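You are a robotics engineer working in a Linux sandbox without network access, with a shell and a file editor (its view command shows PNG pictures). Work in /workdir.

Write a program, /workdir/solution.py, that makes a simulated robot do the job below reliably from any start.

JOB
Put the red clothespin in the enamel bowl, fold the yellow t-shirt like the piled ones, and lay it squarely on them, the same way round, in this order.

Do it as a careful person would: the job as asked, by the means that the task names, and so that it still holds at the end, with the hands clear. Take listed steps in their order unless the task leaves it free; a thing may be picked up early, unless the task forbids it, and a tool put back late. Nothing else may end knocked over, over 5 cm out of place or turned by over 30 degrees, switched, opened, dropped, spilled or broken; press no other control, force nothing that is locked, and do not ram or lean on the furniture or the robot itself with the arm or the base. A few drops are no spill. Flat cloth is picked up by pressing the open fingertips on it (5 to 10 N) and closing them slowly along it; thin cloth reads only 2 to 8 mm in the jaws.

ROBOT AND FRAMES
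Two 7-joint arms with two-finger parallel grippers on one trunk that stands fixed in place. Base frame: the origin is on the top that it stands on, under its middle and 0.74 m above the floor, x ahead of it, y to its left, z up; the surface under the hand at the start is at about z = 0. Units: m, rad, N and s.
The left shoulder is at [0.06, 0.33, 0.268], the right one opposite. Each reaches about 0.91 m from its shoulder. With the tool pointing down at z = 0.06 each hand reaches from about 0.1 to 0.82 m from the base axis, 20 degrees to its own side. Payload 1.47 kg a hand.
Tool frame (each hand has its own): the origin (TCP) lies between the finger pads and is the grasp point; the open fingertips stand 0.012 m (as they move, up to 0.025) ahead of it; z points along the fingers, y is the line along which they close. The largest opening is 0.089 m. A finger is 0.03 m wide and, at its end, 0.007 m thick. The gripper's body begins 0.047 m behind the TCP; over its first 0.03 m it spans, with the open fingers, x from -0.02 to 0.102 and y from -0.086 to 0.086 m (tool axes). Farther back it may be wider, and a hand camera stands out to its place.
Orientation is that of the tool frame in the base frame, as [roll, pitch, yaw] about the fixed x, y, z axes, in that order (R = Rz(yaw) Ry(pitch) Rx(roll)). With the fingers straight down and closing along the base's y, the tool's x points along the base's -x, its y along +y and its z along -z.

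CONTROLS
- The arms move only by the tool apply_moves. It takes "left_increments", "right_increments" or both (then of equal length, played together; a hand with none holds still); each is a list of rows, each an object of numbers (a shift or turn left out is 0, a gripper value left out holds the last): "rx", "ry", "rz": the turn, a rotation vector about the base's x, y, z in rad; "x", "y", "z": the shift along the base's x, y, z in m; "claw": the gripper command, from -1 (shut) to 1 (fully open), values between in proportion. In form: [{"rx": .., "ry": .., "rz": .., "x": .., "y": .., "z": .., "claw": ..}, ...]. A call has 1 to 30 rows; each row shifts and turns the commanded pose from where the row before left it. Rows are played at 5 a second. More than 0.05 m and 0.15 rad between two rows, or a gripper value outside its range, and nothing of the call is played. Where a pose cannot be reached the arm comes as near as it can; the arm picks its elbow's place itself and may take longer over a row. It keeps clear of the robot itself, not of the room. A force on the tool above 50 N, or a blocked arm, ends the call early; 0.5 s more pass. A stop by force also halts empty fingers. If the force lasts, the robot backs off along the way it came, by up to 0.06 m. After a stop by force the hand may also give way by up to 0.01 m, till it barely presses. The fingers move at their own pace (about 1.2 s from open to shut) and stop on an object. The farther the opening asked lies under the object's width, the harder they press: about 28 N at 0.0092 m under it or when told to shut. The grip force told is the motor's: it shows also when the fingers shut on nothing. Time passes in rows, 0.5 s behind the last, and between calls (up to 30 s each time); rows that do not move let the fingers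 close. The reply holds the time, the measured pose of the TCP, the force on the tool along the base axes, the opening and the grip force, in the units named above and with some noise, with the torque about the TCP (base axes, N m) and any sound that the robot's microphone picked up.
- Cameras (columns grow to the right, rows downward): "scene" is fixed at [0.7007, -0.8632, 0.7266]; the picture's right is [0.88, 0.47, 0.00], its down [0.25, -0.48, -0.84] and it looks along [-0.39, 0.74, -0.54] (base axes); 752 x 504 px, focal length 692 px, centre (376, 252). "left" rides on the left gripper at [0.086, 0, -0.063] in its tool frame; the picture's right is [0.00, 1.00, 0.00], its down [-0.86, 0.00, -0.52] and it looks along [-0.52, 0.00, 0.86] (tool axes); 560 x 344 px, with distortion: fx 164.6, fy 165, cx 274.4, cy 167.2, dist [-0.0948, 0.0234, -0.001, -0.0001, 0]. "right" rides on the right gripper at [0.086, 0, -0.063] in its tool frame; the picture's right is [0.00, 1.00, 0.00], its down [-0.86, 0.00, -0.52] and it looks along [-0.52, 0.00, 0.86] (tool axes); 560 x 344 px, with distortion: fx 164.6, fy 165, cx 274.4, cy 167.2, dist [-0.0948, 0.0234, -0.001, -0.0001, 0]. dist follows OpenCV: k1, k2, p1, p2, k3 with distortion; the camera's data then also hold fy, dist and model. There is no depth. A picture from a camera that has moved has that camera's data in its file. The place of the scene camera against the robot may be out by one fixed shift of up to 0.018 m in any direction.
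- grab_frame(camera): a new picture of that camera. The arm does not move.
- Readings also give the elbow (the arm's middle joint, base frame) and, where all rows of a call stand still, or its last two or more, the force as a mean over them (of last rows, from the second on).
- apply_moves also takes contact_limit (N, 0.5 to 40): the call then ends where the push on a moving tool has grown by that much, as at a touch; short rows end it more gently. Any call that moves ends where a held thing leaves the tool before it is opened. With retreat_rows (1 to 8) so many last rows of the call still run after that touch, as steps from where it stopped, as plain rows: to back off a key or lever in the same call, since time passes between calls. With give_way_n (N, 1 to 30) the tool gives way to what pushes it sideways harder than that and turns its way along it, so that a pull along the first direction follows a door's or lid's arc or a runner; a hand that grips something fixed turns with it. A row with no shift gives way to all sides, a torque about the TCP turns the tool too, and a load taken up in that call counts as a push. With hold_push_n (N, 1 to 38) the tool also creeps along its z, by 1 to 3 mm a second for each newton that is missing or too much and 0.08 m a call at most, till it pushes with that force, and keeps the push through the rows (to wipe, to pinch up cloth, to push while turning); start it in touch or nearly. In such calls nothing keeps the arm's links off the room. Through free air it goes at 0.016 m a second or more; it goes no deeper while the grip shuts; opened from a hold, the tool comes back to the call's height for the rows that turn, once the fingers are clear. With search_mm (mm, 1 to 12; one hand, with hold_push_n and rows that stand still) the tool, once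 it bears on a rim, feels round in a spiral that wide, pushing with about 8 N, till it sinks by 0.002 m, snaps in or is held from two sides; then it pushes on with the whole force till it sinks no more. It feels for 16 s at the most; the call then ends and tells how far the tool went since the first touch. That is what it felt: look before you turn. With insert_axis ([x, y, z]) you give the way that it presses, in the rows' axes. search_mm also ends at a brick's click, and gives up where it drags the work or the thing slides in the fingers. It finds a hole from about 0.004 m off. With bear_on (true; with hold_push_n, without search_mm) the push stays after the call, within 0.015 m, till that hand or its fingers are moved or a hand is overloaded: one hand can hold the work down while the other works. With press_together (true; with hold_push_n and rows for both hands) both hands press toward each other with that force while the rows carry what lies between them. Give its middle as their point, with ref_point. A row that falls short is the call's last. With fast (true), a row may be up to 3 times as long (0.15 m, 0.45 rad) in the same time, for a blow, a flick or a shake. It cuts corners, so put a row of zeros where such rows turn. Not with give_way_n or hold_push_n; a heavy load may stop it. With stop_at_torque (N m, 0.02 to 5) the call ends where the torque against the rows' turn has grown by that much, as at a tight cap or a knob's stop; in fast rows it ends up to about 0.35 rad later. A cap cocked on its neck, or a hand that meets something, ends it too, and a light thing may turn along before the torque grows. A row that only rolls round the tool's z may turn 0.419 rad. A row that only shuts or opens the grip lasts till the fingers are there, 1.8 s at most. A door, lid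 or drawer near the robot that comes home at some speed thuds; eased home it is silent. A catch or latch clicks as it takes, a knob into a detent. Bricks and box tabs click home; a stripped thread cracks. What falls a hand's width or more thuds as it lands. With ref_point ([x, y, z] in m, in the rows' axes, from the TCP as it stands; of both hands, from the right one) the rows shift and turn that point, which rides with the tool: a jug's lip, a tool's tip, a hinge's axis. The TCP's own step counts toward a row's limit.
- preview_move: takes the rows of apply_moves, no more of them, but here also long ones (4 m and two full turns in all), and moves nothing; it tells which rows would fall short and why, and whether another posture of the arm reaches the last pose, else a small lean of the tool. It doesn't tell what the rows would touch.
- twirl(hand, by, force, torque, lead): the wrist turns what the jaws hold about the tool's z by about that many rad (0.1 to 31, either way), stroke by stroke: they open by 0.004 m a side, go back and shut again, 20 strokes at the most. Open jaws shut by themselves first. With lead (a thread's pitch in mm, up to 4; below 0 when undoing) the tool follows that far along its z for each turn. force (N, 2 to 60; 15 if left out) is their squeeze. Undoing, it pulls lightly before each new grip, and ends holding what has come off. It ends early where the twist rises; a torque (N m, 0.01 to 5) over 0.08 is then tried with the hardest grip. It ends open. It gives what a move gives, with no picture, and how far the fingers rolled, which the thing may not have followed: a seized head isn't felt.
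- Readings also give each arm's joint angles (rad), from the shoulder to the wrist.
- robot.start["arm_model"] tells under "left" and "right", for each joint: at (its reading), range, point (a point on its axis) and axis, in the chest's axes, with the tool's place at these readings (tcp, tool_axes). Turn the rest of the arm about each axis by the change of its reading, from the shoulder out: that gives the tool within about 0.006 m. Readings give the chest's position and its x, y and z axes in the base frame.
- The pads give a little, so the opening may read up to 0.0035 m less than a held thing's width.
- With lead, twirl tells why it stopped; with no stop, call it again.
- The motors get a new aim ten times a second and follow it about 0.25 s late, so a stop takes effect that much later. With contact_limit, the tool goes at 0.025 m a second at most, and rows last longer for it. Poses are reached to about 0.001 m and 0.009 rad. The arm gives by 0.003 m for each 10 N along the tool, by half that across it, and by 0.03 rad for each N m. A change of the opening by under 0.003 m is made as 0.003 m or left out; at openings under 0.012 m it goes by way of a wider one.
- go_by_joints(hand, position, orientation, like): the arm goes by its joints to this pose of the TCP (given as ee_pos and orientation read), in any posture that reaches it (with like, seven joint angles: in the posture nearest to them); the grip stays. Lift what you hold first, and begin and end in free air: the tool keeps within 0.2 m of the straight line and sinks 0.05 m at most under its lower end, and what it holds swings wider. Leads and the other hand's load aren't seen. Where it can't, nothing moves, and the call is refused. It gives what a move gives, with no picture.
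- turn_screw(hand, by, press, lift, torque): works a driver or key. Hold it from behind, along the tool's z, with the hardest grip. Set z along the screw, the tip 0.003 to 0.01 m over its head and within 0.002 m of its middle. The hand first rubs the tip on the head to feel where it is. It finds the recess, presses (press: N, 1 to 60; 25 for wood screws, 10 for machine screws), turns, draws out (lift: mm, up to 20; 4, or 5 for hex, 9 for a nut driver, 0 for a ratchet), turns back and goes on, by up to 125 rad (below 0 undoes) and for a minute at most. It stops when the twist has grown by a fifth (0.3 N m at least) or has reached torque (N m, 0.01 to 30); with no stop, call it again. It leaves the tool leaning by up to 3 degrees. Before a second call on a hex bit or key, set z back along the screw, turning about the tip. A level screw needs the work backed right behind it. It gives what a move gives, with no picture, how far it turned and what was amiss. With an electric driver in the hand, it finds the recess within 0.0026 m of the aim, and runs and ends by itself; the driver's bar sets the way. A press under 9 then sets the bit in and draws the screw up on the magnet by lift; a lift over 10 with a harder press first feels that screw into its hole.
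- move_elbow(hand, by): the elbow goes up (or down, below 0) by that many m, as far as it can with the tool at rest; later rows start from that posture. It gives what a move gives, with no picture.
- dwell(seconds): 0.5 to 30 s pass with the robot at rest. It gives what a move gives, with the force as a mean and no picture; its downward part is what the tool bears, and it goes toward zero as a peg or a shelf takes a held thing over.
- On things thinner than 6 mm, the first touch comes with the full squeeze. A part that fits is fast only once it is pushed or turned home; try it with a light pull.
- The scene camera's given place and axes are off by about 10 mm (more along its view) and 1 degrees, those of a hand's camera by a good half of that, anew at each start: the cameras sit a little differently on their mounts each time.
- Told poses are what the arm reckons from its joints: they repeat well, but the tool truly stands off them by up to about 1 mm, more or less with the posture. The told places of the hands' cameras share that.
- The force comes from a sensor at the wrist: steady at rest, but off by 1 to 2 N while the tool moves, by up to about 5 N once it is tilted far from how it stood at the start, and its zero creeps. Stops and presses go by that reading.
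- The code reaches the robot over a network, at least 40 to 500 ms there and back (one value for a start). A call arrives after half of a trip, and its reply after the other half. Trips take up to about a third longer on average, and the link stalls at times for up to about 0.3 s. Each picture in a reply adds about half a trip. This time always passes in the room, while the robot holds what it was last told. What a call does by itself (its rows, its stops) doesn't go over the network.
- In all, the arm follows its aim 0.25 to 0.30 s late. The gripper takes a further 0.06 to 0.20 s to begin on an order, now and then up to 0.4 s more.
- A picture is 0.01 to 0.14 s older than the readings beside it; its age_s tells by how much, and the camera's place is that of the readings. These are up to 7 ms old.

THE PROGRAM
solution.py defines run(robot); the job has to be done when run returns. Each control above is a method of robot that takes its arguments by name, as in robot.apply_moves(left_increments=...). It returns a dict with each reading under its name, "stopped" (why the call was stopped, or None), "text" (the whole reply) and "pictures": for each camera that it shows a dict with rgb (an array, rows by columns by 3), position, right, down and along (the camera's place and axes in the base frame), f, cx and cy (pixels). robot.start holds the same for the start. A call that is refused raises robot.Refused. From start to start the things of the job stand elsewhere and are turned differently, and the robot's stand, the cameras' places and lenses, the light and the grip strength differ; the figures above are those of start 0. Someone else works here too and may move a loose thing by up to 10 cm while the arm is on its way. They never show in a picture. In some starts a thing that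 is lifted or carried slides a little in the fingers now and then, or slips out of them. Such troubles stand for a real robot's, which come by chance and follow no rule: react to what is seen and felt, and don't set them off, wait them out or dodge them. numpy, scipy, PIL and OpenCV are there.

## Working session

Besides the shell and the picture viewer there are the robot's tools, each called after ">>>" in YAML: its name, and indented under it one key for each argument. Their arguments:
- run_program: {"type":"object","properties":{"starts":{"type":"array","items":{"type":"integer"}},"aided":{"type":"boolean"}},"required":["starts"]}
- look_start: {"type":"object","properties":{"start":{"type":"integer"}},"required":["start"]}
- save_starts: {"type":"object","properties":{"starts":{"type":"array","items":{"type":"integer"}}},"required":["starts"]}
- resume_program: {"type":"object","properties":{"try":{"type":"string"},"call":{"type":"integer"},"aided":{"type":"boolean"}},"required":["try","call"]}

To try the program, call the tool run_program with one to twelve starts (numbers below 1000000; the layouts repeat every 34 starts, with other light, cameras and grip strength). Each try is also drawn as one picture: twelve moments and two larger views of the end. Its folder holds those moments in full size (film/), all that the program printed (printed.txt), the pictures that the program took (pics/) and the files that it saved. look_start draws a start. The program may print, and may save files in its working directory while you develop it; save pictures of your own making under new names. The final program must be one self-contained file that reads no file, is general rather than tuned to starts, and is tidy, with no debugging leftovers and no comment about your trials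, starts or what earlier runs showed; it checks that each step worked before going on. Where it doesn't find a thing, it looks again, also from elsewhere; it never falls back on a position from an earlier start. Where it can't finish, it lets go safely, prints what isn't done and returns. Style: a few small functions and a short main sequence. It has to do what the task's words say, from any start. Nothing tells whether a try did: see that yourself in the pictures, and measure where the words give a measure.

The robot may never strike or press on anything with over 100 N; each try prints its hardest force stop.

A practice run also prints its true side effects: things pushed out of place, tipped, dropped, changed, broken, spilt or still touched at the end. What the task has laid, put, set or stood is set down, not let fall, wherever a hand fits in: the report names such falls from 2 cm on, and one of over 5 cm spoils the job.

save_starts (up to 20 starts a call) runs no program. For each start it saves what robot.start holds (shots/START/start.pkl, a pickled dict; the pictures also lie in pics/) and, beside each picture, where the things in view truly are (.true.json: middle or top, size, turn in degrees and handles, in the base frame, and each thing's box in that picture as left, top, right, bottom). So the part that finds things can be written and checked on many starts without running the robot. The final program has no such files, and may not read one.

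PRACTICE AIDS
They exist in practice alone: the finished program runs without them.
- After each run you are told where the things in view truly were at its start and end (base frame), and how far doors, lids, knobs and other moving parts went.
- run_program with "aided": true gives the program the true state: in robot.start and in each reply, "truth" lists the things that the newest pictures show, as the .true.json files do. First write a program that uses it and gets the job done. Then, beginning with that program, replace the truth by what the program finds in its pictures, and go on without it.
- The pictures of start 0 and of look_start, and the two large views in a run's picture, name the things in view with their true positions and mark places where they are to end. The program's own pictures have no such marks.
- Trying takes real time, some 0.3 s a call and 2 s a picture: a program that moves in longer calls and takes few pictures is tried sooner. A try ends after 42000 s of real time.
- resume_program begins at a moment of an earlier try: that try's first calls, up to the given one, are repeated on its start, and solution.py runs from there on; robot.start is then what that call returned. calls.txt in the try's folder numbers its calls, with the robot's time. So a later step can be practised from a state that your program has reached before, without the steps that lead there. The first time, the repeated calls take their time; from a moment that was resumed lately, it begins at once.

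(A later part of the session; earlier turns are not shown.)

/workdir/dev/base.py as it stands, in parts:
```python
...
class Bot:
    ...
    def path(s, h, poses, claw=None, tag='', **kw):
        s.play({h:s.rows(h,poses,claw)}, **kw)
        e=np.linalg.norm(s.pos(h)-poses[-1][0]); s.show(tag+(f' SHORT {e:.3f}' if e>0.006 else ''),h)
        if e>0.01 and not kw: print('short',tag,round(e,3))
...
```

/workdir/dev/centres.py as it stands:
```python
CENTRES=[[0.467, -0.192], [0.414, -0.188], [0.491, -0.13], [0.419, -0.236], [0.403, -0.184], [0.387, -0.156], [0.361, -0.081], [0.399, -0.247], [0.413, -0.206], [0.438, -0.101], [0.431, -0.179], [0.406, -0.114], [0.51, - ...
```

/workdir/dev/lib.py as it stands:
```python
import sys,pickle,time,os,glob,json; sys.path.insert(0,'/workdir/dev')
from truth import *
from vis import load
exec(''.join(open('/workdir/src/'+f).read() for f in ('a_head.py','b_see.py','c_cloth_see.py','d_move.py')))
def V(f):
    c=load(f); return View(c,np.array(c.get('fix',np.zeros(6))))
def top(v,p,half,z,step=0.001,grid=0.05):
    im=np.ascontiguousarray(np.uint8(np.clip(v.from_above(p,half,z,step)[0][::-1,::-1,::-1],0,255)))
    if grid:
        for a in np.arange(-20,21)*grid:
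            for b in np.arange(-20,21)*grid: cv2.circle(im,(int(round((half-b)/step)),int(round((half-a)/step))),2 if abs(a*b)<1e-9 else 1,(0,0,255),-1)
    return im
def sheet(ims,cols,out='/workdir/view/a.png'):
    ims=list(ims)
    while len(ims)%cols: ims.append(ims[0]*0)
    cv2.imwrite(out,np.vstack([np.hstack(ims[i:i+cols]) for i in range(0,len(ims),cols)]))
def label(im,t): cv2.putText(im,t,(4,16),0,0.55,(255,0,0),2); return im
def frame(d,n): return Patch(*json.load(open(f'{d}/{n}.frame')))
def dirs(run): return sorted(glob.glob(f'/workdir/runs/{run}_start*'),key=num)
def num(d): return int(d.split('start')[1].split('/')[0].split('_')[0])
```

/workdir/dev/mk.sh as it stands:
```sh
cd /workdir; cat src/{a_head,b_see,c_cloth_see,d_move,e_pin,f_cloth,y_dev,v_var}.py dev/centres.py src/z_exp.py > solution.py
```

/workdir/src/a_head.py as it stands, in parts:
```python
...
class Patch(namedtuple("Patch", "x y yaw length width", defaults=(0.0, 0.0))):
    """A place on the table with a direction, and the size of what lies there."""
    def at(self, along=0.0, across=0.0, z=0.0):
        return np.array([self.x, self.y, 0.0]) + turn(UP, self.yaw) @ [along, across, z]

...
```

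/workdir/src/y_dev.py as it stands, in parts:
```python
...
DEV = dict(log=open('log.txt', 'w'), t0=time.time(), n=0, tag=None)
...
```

>>> run_program:
  starts: [22,19,7,24,9,31,0,2,13,14,18,1]
  aided: true

```text
start 22: the program ran to its end; ended at 157 s after 85 calls; force stops 0; side effects: none; picture: runs/012_start22/film.png
truly, at the start (base frame, m): red clothespin middle [0.583, 0.169, 0.008], turned -166.0 degrees; enamel bowl middle [0.343, 0.036, 0.025], turned -112.0 degrees; yellow t-shirt middle [0.384, -0.3, 0.002], its own corners (two of the hem, then the upper outer ends) [[0.153, -0.467, 0.002], [0.153, -0.134, 0.002], [0.499, -0.048, 0.003], [0.499, -0.552, 0.003]], the middle of its top edge [0.587, -0.3, 0.002], 100% lying open; blue clothespin middle [0.354, 0.032, 0.012], turned -104.0 degrees; green clothespin middle [0.332, 0.041, 0.012], turned 64.0 degrees
truly, at the end (base frame, m): red clothespin middle [0.343, 0.041, 0.028], turned -29.0 degrees; enamel bowl middle [0.343, 0.036, 0.025], turned -112.0 degrees; yellow t-shirt middle [0.357, -0.721, 0.063], its own corners (two of the hem, then the upper outer ends) [[0.453, -0.695, 0.049], [0.38, -0.796, 0.051], [0.355, -0.753, 0.058], [0.349, -0.7, 0.046]], the middle of its top edge [0.466, -0.774, 0.056], 23% lying open; green clothespin middle [0.332, 0.041, 0.012], turned 64.0 degrees; blue clothespin middle [0.354, 0.032, 0.012], turned -104.0 degrees
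end [ 20.  -6. 189. 181.] -4 4037

start 19: the program ran to its end; ended at 135 s after 87 calls; force stops 0; side effects: none; picture: runs/012_start19/film.png
truly, at the start (base frame, m): red clothespin middle [0.152, -0.012, 0.008], turned 70.0 degrees; enamel bowl middle [0.308, 0.015, 0.025], turned 179.0 degrees; yellow t-shirt middle [0.384, -0.25, 0.002], its own corners (two of the hem, then the upper outer ends) [[0.153, -0.417, 0.002], [0.153, -0.084, 0.002], [0.499, 0.002, 0.003], [0.499, -0.502, 0.003]], the middle of its top edge [0.587, -0.25, 0.002], 100% lying open; blue clothespin middle [0.308, 0.003, 0.012], turned -173.0 degrees; green clothespin middle [0.308, 0.027, 0.012], turned -5.0 degrees; folded blue t-shirt middle [0.267, -0.59, 0.031], turned -75.0 degrees; folded green t-shirt middle [0.28, -0.588, 0.01], turned -78.0 degrees
truly, at the end (base frame, m): red clothespin middle [0.312, 0.011, 0.028], turned 88.0 degrees; enamel bowl middle [0.308, 0.015, 0.025], turned 179.0 degrees; yellow t-shirt middle [0.258, -0.592, 0.059], its own corners (two of the hem, then the upper outer ends) [[0.325, -0.511, 0.045], [0.361, -0.637, 0.051], [0.279, -0.607, 0.052], [0.273, -0.62, 0.05]], the middle of its top edge [0.361, -0.558, 0.043], 27% lying open; green clothespin middle [0.309, 0.027, 0.012], turned -5.0 degrees; blue clothespin middle [0.308, 0.002, 0.012], turned -173.0 degrees; folded blue t-shirt middle [0.267, -0.59, 0.031], turned -75.0 degrees
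end [ 11.  -1. 208. 188.] 3 3398

start 7: the program ran to its end; ended at 151 s after 84 calls; force stops 0; side effects: none; picture: runs/012_start7/film.png
truly, at the start (base frame, m): red clothespin middle [0.454, 0.047, 0.008], turned 144.0 degrees; enamel bowl middle [0.615, 0.199, 0.025], turned 74.0 degrees; yellow t-shirt middle [0.399, -0.247, 0.002], its own corners (two of the hem, then the upper outer ends) [[0.178, -0.427, 0.002], [0.158, -0.095, 0.002], [0.498, 0.011, 0.003], [0.53, -0.491, 0.003]], the middle of its top edge [0.601, -0.234, 0.002], 100% lying open; blue clothespin middle [0.603, 0.203, 0.012], turned 82.0 degrees; green clothespin middle [0.626, 0.196, 0.012], turned -110.0 degrees
truly, at the end (base frame, m): red clothespin middle [0.617, 0.194, 0.028], turned 160.0 degrees; enamel bowl middle [0.615, 0.199, 0.025], turned 74.0 degrees; yellow t-shirt middle [0.287, -0.613, 0.06], its own corners (two of the hem, then the upper outer ends) [[0.363, -0.553, 0.043], [0.358, -0.644, 0.047], [0.303, -0.631, 0.058], [0.303, -0.648, 0.057]], the middle of its top edge [0.396, -0.611, 0.05], 23% lying open; blue clothespin middle [0.603, 0.203, 0.012], turned 82.0 degrees; green clothespin middle [0.626, 0.196, 0.012], turned -110.0 degrees; folded blue t-shirt middle [0.287, -0.61, 0.031], turned -85.0 degrees
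end [ 18.  -4. 199. 179.] -2 3715

start 24: the program ran to its end; ended at 148 s after 90 calls; force stops 0; side effects: none; picture: runs/012_start24/film.png
truly, at the start (base frame, m): red clothespin middle [0.174, 0.26, 0.008], turned 31.0 degrees; enamel bowl middle [0.497, 0.259, 0.025], turned -62.0 degrees; yellow t-shirt middle [0.295, -0.113, 0.002], its own corners (two of the hem, then the upper outer ends) [[0.037, -0.235, 0.002], [0.097, 0.092, 0.002], [0.454, 0.114, 0.003], [0.362, -0.382, 0.003]], the middle of its top edge [0.494, -0.15, 0.002], 100% lying open; green clothespin middle [0.486, 0.253, 0.012], turned 114.0 degrees; blue clothespin middle [0.507, 0.264, 0.012], turned -54.0 degrees
truly, at the end (base frame, m): red clothespin middle [0.498, 0.261, 0.028], turned 28.0 degrees; enamel bowl middle [0.497, 0.259, 0.025], turned -62.0 degrees; yellow t-shirt middle [0.17, -0.581, 0.057], its own corners (two of the hem, then the upper outer ends) [[0.283, -0.504, 0.044], [0.244, -0.658, 0.047], [0.18, -0.596, 0.052], [0.173, -0.608, 0.047]], the middle of its top edge [0.284, -0.614, 0.043], 28% lying open; green clothespin middle [0.486, 0.253, 0.012], turned 114.0 degrees; blue clothespin middle [0.507, 0.264, 0.012], turned -54.0 degrees; folded blue t-shirt middle [0.198, -0.586, 0.031], turned -101.0 degrees
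end [-11.  -1. 217. 189.] 1 4115

start 9: the program ran to its end; ended at 160 s after 80 calls; force stops 0; side effects: none; picture: runs/012_start9/film.png
truly, at the start (base frame, m): red clothespin middle [0.289, 0.16, 0.008], turned -47.0 degrees; enamel bowl middle [0.5, 0.397, 0.025], turned -100.0 degrees; yellow t-shirt middle [0.438, -0.101, 0.002], its own corners (two of the hem, then the upper outer ends) [[0.205, -0.265, 0.002], [0.209, 0.068, 0.002], [0.556, 0.15, 0.003], [0.55, -0.355, 0.003]], the middle of its top edge [0.641, -0.104, 0.002], 100% lying open; green clothespin middle [0.488, 0.399, 0.012], turned 76.0 degrees; blue clothespin middle [0.512, 0.395, 0.012], turned -92.0 degrees
truly, at the end (base frame, m): red clothespin middle [0.502, 0.402, 0.028], turned -12.0 degrees; enamel bowl middle [0.5, 0.397, 0.025], turned -100.0 degrees; yellow t-shirt middle [0.291, -0.483, 0.059], its own corners (two of the hem, then the upper outer ends) [[0.38, -0.435, 0.056], [0.359, -0.552, 0.053], [0.311, -0.497, 0.061], [0.297, -0.511, 0.059]], the middle of its top edge [0.398, -0.524, 0.043], 25% lying open; green clothespin middle [0.488, 0.399, 0.012], turned 76.0 degrees; blue clothespin middle [0.512, 0.395, 0.012], turned -92.0 degrees; folded blue t-shirt middle [0.291, -0.481, 0.031], turned -104.0 degrees; folded green t-shirt middle [0.299, -0.493, 0.01], turned -106.0 degrees
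end [ 16.  -4. 199. 183.] -6 4124

start 31: the program ran to its end; ended at 143 s after 86 calls; force stops 0; side effects: none; picture: runs/012_start31/film.png
truly, at the start (base frame, m): red clothespin middle [0.317, 0.237, 0.008], turned 171.0 degrees; enamel bowl middle [0.168, 0.5, 0.025], turned 102.0 degrees; yellow t-shirt middle [0.368, -0.015, 0.002], its own corners (two of the hem, then the upper outer ends) [[0.135, -0.18, 0.002], [0.138, 0.153, 0.002], [0.485, 0.236, 0.003], [0.481, -0.268, 0.003]], the middle of its top edge [0.571, -0.016, 0.002], 100% lying open; green clothespin middle [0.18, 0.502, 0.012], turned -82.0 degrees; blue clothespin middle [0.157, 0.497, 0.012], turned 110.0 degrees
truly, at the end (base frame, m): red clothespin middle [0.166, 0.504, 0.028], turned -173.0 degrees; enamel bowl middle [0.168, 0.5, 0.025], turned 102.0 degrees; yellow t-shirt middle [0.329, -0.432, 0.064], its own corners (two of the hem, then the upper outer ends) [[0.348, -0.416, 0.058], [0.411, -0.437, 0.046], [0.36, -0.418, 0.067], [0.359, -0.45, 0.056]], the middle of its top edge [0.426, -0.37, 0.046], 24% lying open; blue clothespin middle [0.157, 0.497, 0.012], turned 110.0 degrees; green clothespin middle [0.18, 0.502, 0.012], turned -82.0 degrees; folded blue t-shirt middle [0.346, -0.419, 0.031], turned -57.0 degrees; folded green t-shirt middle [0.358, -0.423, 0.01], turned -59.0 degrees
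end [ 32.   4. 131. 193.] 4 3294

start 0: the program ran to its end; ended at 125 s after 82 calls; force stops 0; side effects: none; picture: runs/012_start0/film.png
truly, at the start (base frame, m): red clothespin middle [0.172, 0.15, 0.008], turned -156.0 degrees; enamel bowl middle [0.337, 0.245, 0.025], turned -138.0 degrees; yellow t-shirt middle [0.467, -0.192, 0.002], its own corners (two of the hem, then the upper outer ends) [[0.426, -0.475, 0.002], [0.186, -0.243, 0.002], [0.365, 0.066, 0.003], [0.728, -0.285, 0.003]], the middle of its top edge [0.608, -0.046, 0.002], 100% lying open; blue clothespin middle [0.345, 0.236, 0.012], turned -130.0 degrees; green clothespin middle [0.329, 0.253, 0.012], turned 38.0 degrees
truly, at the end (base frame, m): red clothespin middle [0.333, 0.242, 0.028], turned -52.0 degrees; enamel bowl middle [0.337, 0.245, 0.025], turned -138.0 degrees; yellow t-shirt middle [0.771, -0.481, 0.064], its own corners (two of the hem, then the upper outer ends) [[0.777, -0.467, 0.054], [0.846, -0.471, 0.045], [0.798, -0.476, 0.052], [0.796, -0.492, 0.048]], the middle of its top edge [0.851, -0.38, 0.05], 23% lying open; green clothespin middle [0.329, 0.253, 0.012], turned 38.0 degrees; blue clothespin middle [0.345, 0.236, 0.012], turned -130.0 degrees
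end [ 16. -11. 213. 171.] -12 3974

start 2: the program ran to its end; ended at 126 s after 79 calls; force stops 1, the hardest at 50 N; side effects: none; picture: runs/012_start2/film.png
truly, at the start (base frame, m): red clothespin middle [0.092, 0.059, 0.008], turned -16.0 degrees; enamel bowl middle [0.356, 0.246, 0.025], turned 114.0 degrees; yellow t-shirt middle [0.491, -0.13, 0.002], its own corners (two of the hem, then the upper outer ends) [[0.462, -0.414, 0.002], [0.213, -0.193, 0.002], [0.377, 0.123, 0.003], [0.756, -0.211, 0.003]], the middle of its top edge [0.625, 0.022, 0.002], 100% lying open; green clothespin middle [0.367, 0.251, 0.012], turned -70.0 degrees; blue clothespin middle [0.345, 0.241, 0.012], turned 122.0 degrees
truly, at the end (base frame, m): red clothespin middle [0.36, 0.249, 0.028], turned 24.0 degrees; enamel bowl middle [0.356, 0.246, 0.025], turned 114.0 degrees; yellow t-shirt middle [0.761, -0.484, 0.064], its own corners (two of the hem, then the upper outer ends) [[0.792, -0.379, 0.058], [0.82, -0.48, 0.056], [0.781, -0.496, 0.051], [0.775, -0.509, 0.046]], the middle of its top edge [0.845, -0.424, 0.043], 21% lying open; blue clothespin middle [0.345, 0.241, 0.012], turned 122.0 degrees; green clothespin middle [0.367, 0.251, 0.012], turned -70.0 degrees
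end [ 27.  -5. 172. 179.] -3 3545

start 13: the program ran to its end; ended at 135 s after 81 calls; force stops 0; side effects: none; picture: runs/012_start13/film.png
truly, at the start (base frame, m): red clothespin middle [0.215, 0.086, 0.008], turned 36.0 degrees; enamel bowl middle [0.295, 0.233, 0.025], turned 98.0 degrees; yellow t-shirt middle [0.446, -0.167, 0.002], its own corners (two of the hem, then the upper outer ends) [[0.401, -0.449, 0.002], [0.164, -0.214, 0.002], [0.347, 0.092, 0.003], [0.706, -0.263, 0.003]], the middle of its top edge [0.588, -0.023, 0.002], 100% lying open; green clothespin middle [0.307, 0.234, 0.012], turned -86.0 degrees; blue clothespin middle [0.283, 0.231, 0.012], turned 106.0 degrees
truly, at the end (base frame, m): red clothespin middle [0.3, 0.233, 0.028], turned 158.0 degrees; enamel bowl middle [0.295, 0.233, 0.025], turned 98.0 degrees; yellow t-shirt middle [0.663, -0.541, 0.061], its own corners (two of the hem, then the upper outer ends) [[0.705, -0.433, 0.054], [0.738, -0.588, 0.059], [0.692, -0.548, 0.059], [0.699, -0.567, 0.057]], the middle of its top edge [0.775, -0.507, 0.05], 26% lying open; blue clothespin middle [0.283, 0.231, 0.012], turned 106.0 degrees; green clothespin middle [0.307, 0.234, 0.012], turned -86.0 degrees
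end [ 12.  -9. 224. 178.] -7 2917

start 14: the program ran to its end; ended at 142 s after 81 calls; force stops 0; side effects: none; picture: runs/012_start14/film.png
truly, at the start (base frame, m): red clothespin middle [0.19, 0.053, 0.008], turned 43.0 degrees; enamel bowl middle [0.292, 0.211, 0.025], turned -25.0 degrees; yellow t-shirt middle [0.461, -0.174, 0.002], its own corners (two of the hem, then the upper outer ends) [[0.428, -0.457, 0.002], [0.182, -0.232, 0.002], [0.352, 0.081, 0.003], [0.725, -0.259, 0.003]], the middle of its top edge [0.598, -0.024, 0.002], 100% lying open; blue clothespin middle [0.297, 0.222, 0.012], turned -17.0 degrees; green clothespin middle [0.287, 0.2, 0.012], turned 151.0 degrees
truly, at the end (base frame, m): red clothespin middle [0.291, 0.207, 0.028], turned 90.0 degrees; enamel bowl middle [0.292, 0.211, 0.025], turned -25.0 degrees; yellow t-shirt middle [0.709, -0.485, 0.061], its own corners (two of the hem, then the upper outer ends) [[0.731, -0.359, 0.055], [0.808, -0.507, 0.058], [0.722, -0.464, 0.054], [0.684, -0.452, 0.055]], the middle of its top edge [0.805, -0.449, 0.048], 25% lying open; blue clothespin middle [0.297, 0.222, 0.012], turned -17.0 degrees; green clothespin middle [0.287, 0.2, 0.012], turned 151.0 degrees
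end [ 10.  -1. 208. 181.] 0 3326

start 18: the program ran to its end; ended at 140 s after 80 calls; force stops 0; side effects: none; picture: runs/012_start18/film.png
truly, at the start (base frame, m): red clothespin middle [0.253, -0.064, 0.008], turned 46.0 degrees; enamel bowl middle [0.216, 0.164, 0.025], turned 163.0 degrees; yellow t-shirt middle [0.469, -0.185, 0.002], its own corners (two of the hem, then the upper outer ends) [[0.405, -0.463, 0.002], [0.185, -0.212, 0.002], [0.389, 0.081, 0.003], [0.721, -0.299, 0.003]], the middle of its top edge [0.622, -0.051, 0.002], 100% lying open; blue clothespin middle [0.213, 0.153, 0.012], turned 171.0 degrees; green clothespin middle [0.22, 0.176, 0.012], turned -21.0 degrees
truly, at the end (base frame, m): red clothespin middle [0.217, 0.162, 0.028], turned 71.0 degrees; enamel bowl middle [0.216, 0.164, 0.025], turned 163.0 degrees; yellow t-shirt middle [0.626, -0.491, 0.061], its own corners (two of the hem, then the upper outer ends) [[0.679, -0.383, 0.052], [0.733, -0.507, 0.048], [0.635, -0.478, 0.061], [0.65, -0.496, 0.058]], the middle of its top edge [0.726, -0.441, 0.043], 25% lying open; green clothespin middle [0.22, 0.176, 0.012], turned -21.0 degrees; blue clothespin middle [0.213, 0.153, 0.012], turned 171.0 degrees
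end [ -1.   4. 205. 182.] -1 4045

start 1: the program ran to its end; ended at 145 s after 84 calls; force stops 0; side effects: none; picture: runs/012_start1/film.png
truly, at the start (base frame, m): red clothespin middle [0.185, 0.067, 0.008], turned 64.0 degrees; enamel bowl middle [0.482, 0.233, 0.025], turned -23.0 degrees; yellow t-shirt middle [0.414, -0.188, 0.002], its own corners (two of the hem, then the upper outer ends) [[0.183, -0.355, 0.002], [0.182, -0.022, 0.002], [0.529, 0.065, 0.003], [0.529, -0.44, 0.003]], the middle of its top edge [0.617, -0.188, 0.002], 100% lying open; green clothespin middle [0.477, 0.222, 0.012], turned 153.0 degrees; blue clothespin middle [0.487, 0.244, 0.012], turned -15.0 degrees
truly, at the end (base frame, m): red clothespin middle [0.489, 0.229, 0.028], turned 62.0 degrees; enamel bowl middle [0.482, 0.233, 0.025], turned -23.0 degrees; yellow t-shirt middle [0.266, -0.629, 0.063], its own corners (two of the hem, then the upper outer ends) [[0.298, -0.542, 0.043], [0.351, -0.637, 0.046], [0.28, -0.609, 0.058], [0.287, -0.642, 0.058]], the middle of its top edge [0.364, -0.562, 0.037], 23% lying open; green clothespin middle [0.477, 0.222, 0.012], turned 153.0 degrees; blue clothespin middle [0.487, 0.244, 0.012], turned -15.0 degrees; folded blue t-shirt middle [0.264, -0.63, 0.031], turned -58.0 degrees
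end [ 24.  -1. 190. 178.] 2 3816
```

```bash
cd /workdir
cat > dev/stage.py <<'E'
exec(open('/workdir/dev/lib.py').read())
# usage: stage.py RUN cols tag:frame:z:half[:along] ...
run,cols=sys.argv[1],int(sys.argv[2]); ims=[]
only=[int(x) for x in os.environ.get('ONLY','').split()]
for d in dirs(run):
    if only and num(d) not in only: continue
    for spec in sys.argv[3:]:
        a=spec.split(':'); tag,fr,z,half=a[0],a[1],float(a[2]),float(a[3]); n=int(os.environ.get('N',300))
        if not os.path.exists(f'{d}/{tag}.png') or not os.path.exists(f'{d}/{fr}.frame'): ims.append(np.zeros((n+1,n+1,3),np.uint8)); continue
        F=frame(d,fr); F=Patch(*F.at(float(a[4]) if len(a)>4 else 0)[:2],F.yaw)
        im=top(V(f'{d}/{tag}.png'),F,half,z,2*half/n)[:n+1,:n+1]
        if fr=='pile':
            k=n/(2*half); cv2.rectangle(im,(int(n/2-0.092*k),int(n/2-0.116*k)),(int(n/2+0.092*k),int(n/2+0.108*k)),(0,200,0),1)
        ims.append(label(np.ascontiguousarray(im),f'{num(d)} {tag}'))
sheet(ims,cols)
E
python3 dev/stage.py 012 6 pack:pack:0.012:0.15 end:pile:0.052:0.15; grep -h STOP runs/012_start2/log.txt | cut -c1-330; grep -H "^layout" runs/012_*/log.txt | cut -d: -f2-
```

```text
[15.2 62] L fly tip=[0.393 0.248 0.141] z=[-0.38 -0.3  -0.88] f=[-0.1, -0.2, -0.3] gap=0.0149 g=27.5 q=[ 0.  -0.  -0.   2.3  0.3  1.3 -3. ] STOP:stopped (left hand): the force on the tool passed its limit at 50 N (the readings are from after the stop); the commande
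[16.4 69] L play 2 {} tip=[0.393 0.25  0.135] z=[-0.36 -0.31 -0.88] f=[-0.1, -0.2, -0.2] gap=0.0149 g=27.7 q=[ 0.  -0.  -0.   2.3  0.3  1.3 -3. ] STOP:stopped in row 2 (left hand): the arm was blocked; the commanded pose is now the measured one
[24.6 111] L play 33 {'contact_limit': 3} tip=[0.358 0.248 0.031] z=[-0.34 -0.34 -0.88] f=[-0.2, -0.1, 0.7] gap=0.0149 g=28.2 q=[ 0.   0.1 -0.   2.5  0.4  1.  -3.1] STOP:stopped in row 15 (left hand): the force on the tool changed by as much as was asked; the commanded pose now lies on the
[27.3 120] L play 5 {} tip=[0.366 0.266 0.083] z=[-0.37 -0.34 -0.87] f=[-0.3, 0.0, -0.5] gap=0.0269 g=0.0 q=[ 0.   0.  -0.1  2.4  0.4  1.2 -3. ] STOP:stopped in row 5 (left hand): the arm was blocked; the commanded pose is now the measured one
layout 0 {'hw': 0.032, 'hin': 0.022, 'hstill': 1, 'hh': 0.15, 'gw': 0.085}
layout 1 {'hw': 0.032, 'hin': 0.022, 'hstill': 1, 'hh': 0.13, 'hz': 0.04, 'gw': 0.085, 'lean': 0.3}
layout 13 {'hw': 0.032, 'hin': 0.022, 'hstill': 1, 'hh': 0.105, 'hp': 0.45, 'gw': 0.045, 'gstill': 1}
layout 14 {'hw': 0.032, 'hin': 0.022, 'hstill': 1, 'hh': 0.18, 'tri': 0.5, 'gw': 0.06}
layout 18 {'hw': 0.045, 'hin': 0.025, 'hstill': 0, 'hh': 0.15, 'gw': 0.07, 'gstill': 1, 'lean': 0.9}
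layout 19 {'hw': 0.032, 'hin': 0.022, 'hstill': 1, 'hh': 0.15, 'gw': 0.085, 'gstill': 1, 'drag_psi': -3.141592653589793}
layout 2 {'hw': 0.045, 'hin': 0.025, 'hstill': 0, 'hh': 0.2, 'tri': 1, 'gw': 0.085, 'gstill': 1}
layout 22 {'hw': 0.032, 'hin': 0.022, 'hstill': 1, 'hh': 0.105, 'gw': 0.085}
layout 24 {'hw': 0.032, 'hin': 0.022, 'hstill': 1, 'hh': 0.2, 'tri': 1, 'gw': 0.06, 'gstill': 1, 'drag_psi': -3.141592653589793, 'drag_u': 0.2}
layout 31 {'hw': 0.032, 'hin': 0.022, 'hstill': 1, 'hh': 0.105, 'gw': 0.06, 'gstill': 1}
layout 7 {'hw': 0.045, 'hin': 0.025, 'hstill': 0, 'hh': 0.15, 'gw': 0.06, 'drag_u': 0.2}
layout 9 {'hw': 0.045, 'hin': 0.025, 'hstill': 0, 'gw': 0.085}
```

View /workdir/view/a.png

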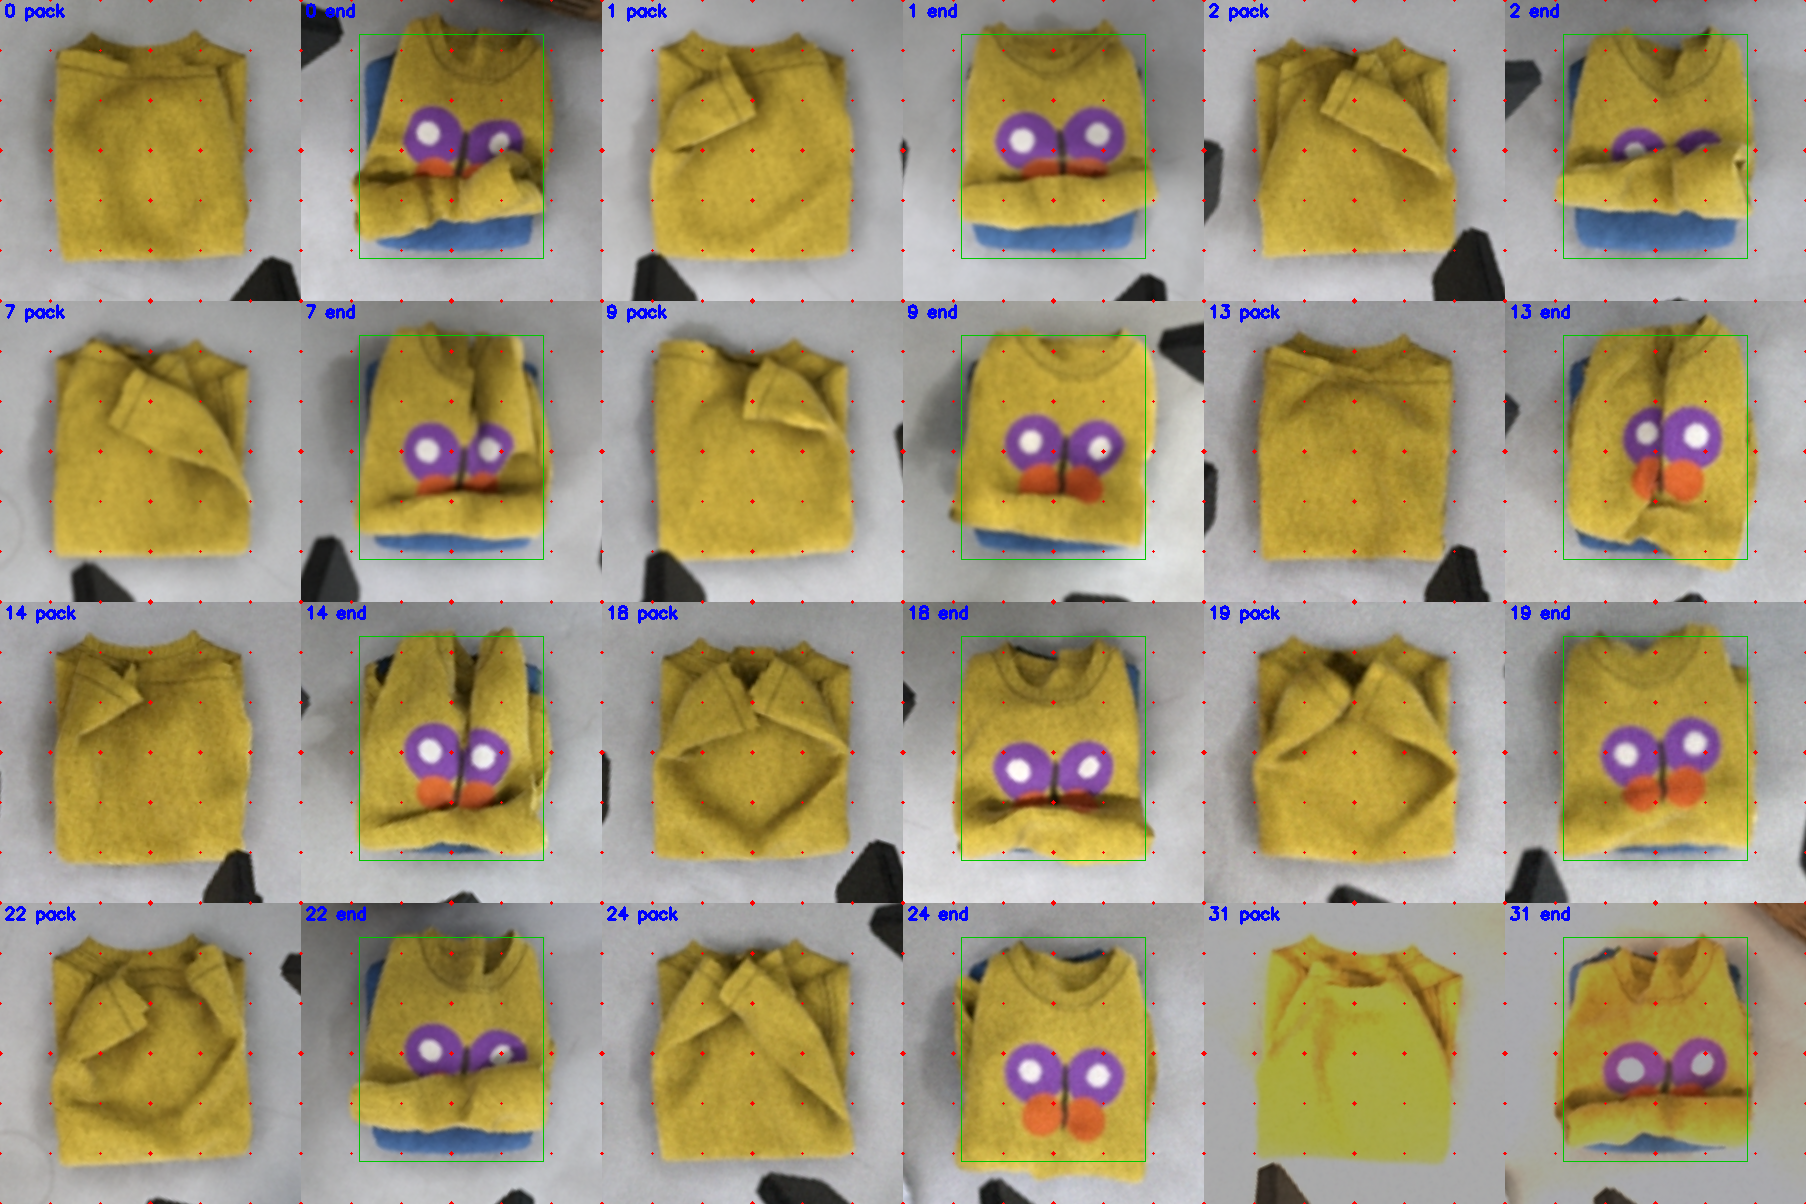

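```bash
cd /workdir; ls; ls src dev runs | head -100
```

```text
dev
pics
runs
shots
solution.py
src
start0
view
dev:
base.py
centres.py
e1.py
e2.py
e3.py
e4.py
e5.py
e6.py
kin.py
lib.py
mk.sh
mock.py
mock_cloth.py
mont.py
sheet.py
stage.py
t_pile.py
t_pin.py
t_shirt.py
t_tmpl.py
tops.py
truth.py
vis.py

runs:
002_start1
004_start19
005_start9
006_start1
006_start32
006_start4
006_start9
007_start1
007_start17
007_start21
007_start27
007_start3
007_start32
007_start4
007_start5
007_start6
007_start7
007_start8
007_start9
008_start0
008_start1
008_start13
008_start14
008_start15
008_start18
008_start2
008_start20
008_start23
008_start4
008_start7
008_start9
009_start1
009_start22
009_start24
009_start26
010_start10
010_start11
010_start16
010_start2
010_start20
010_start22
010_start24
010_start26
010_start28
010_start29
010_start31
010_start6
011_start11
011_start16
011_start2
011_start20
011_start24
011_start28
011_start31
011_start6
012_start0
012_start1
012_start13
012_start14
012_start18
012_start19
012_start2
012_start22
012_start24
012_start31
012_start7
012_start9

src:
a_head.py
b_see.py
c_cloth_see.py
d_move.py
e_pin.py
```

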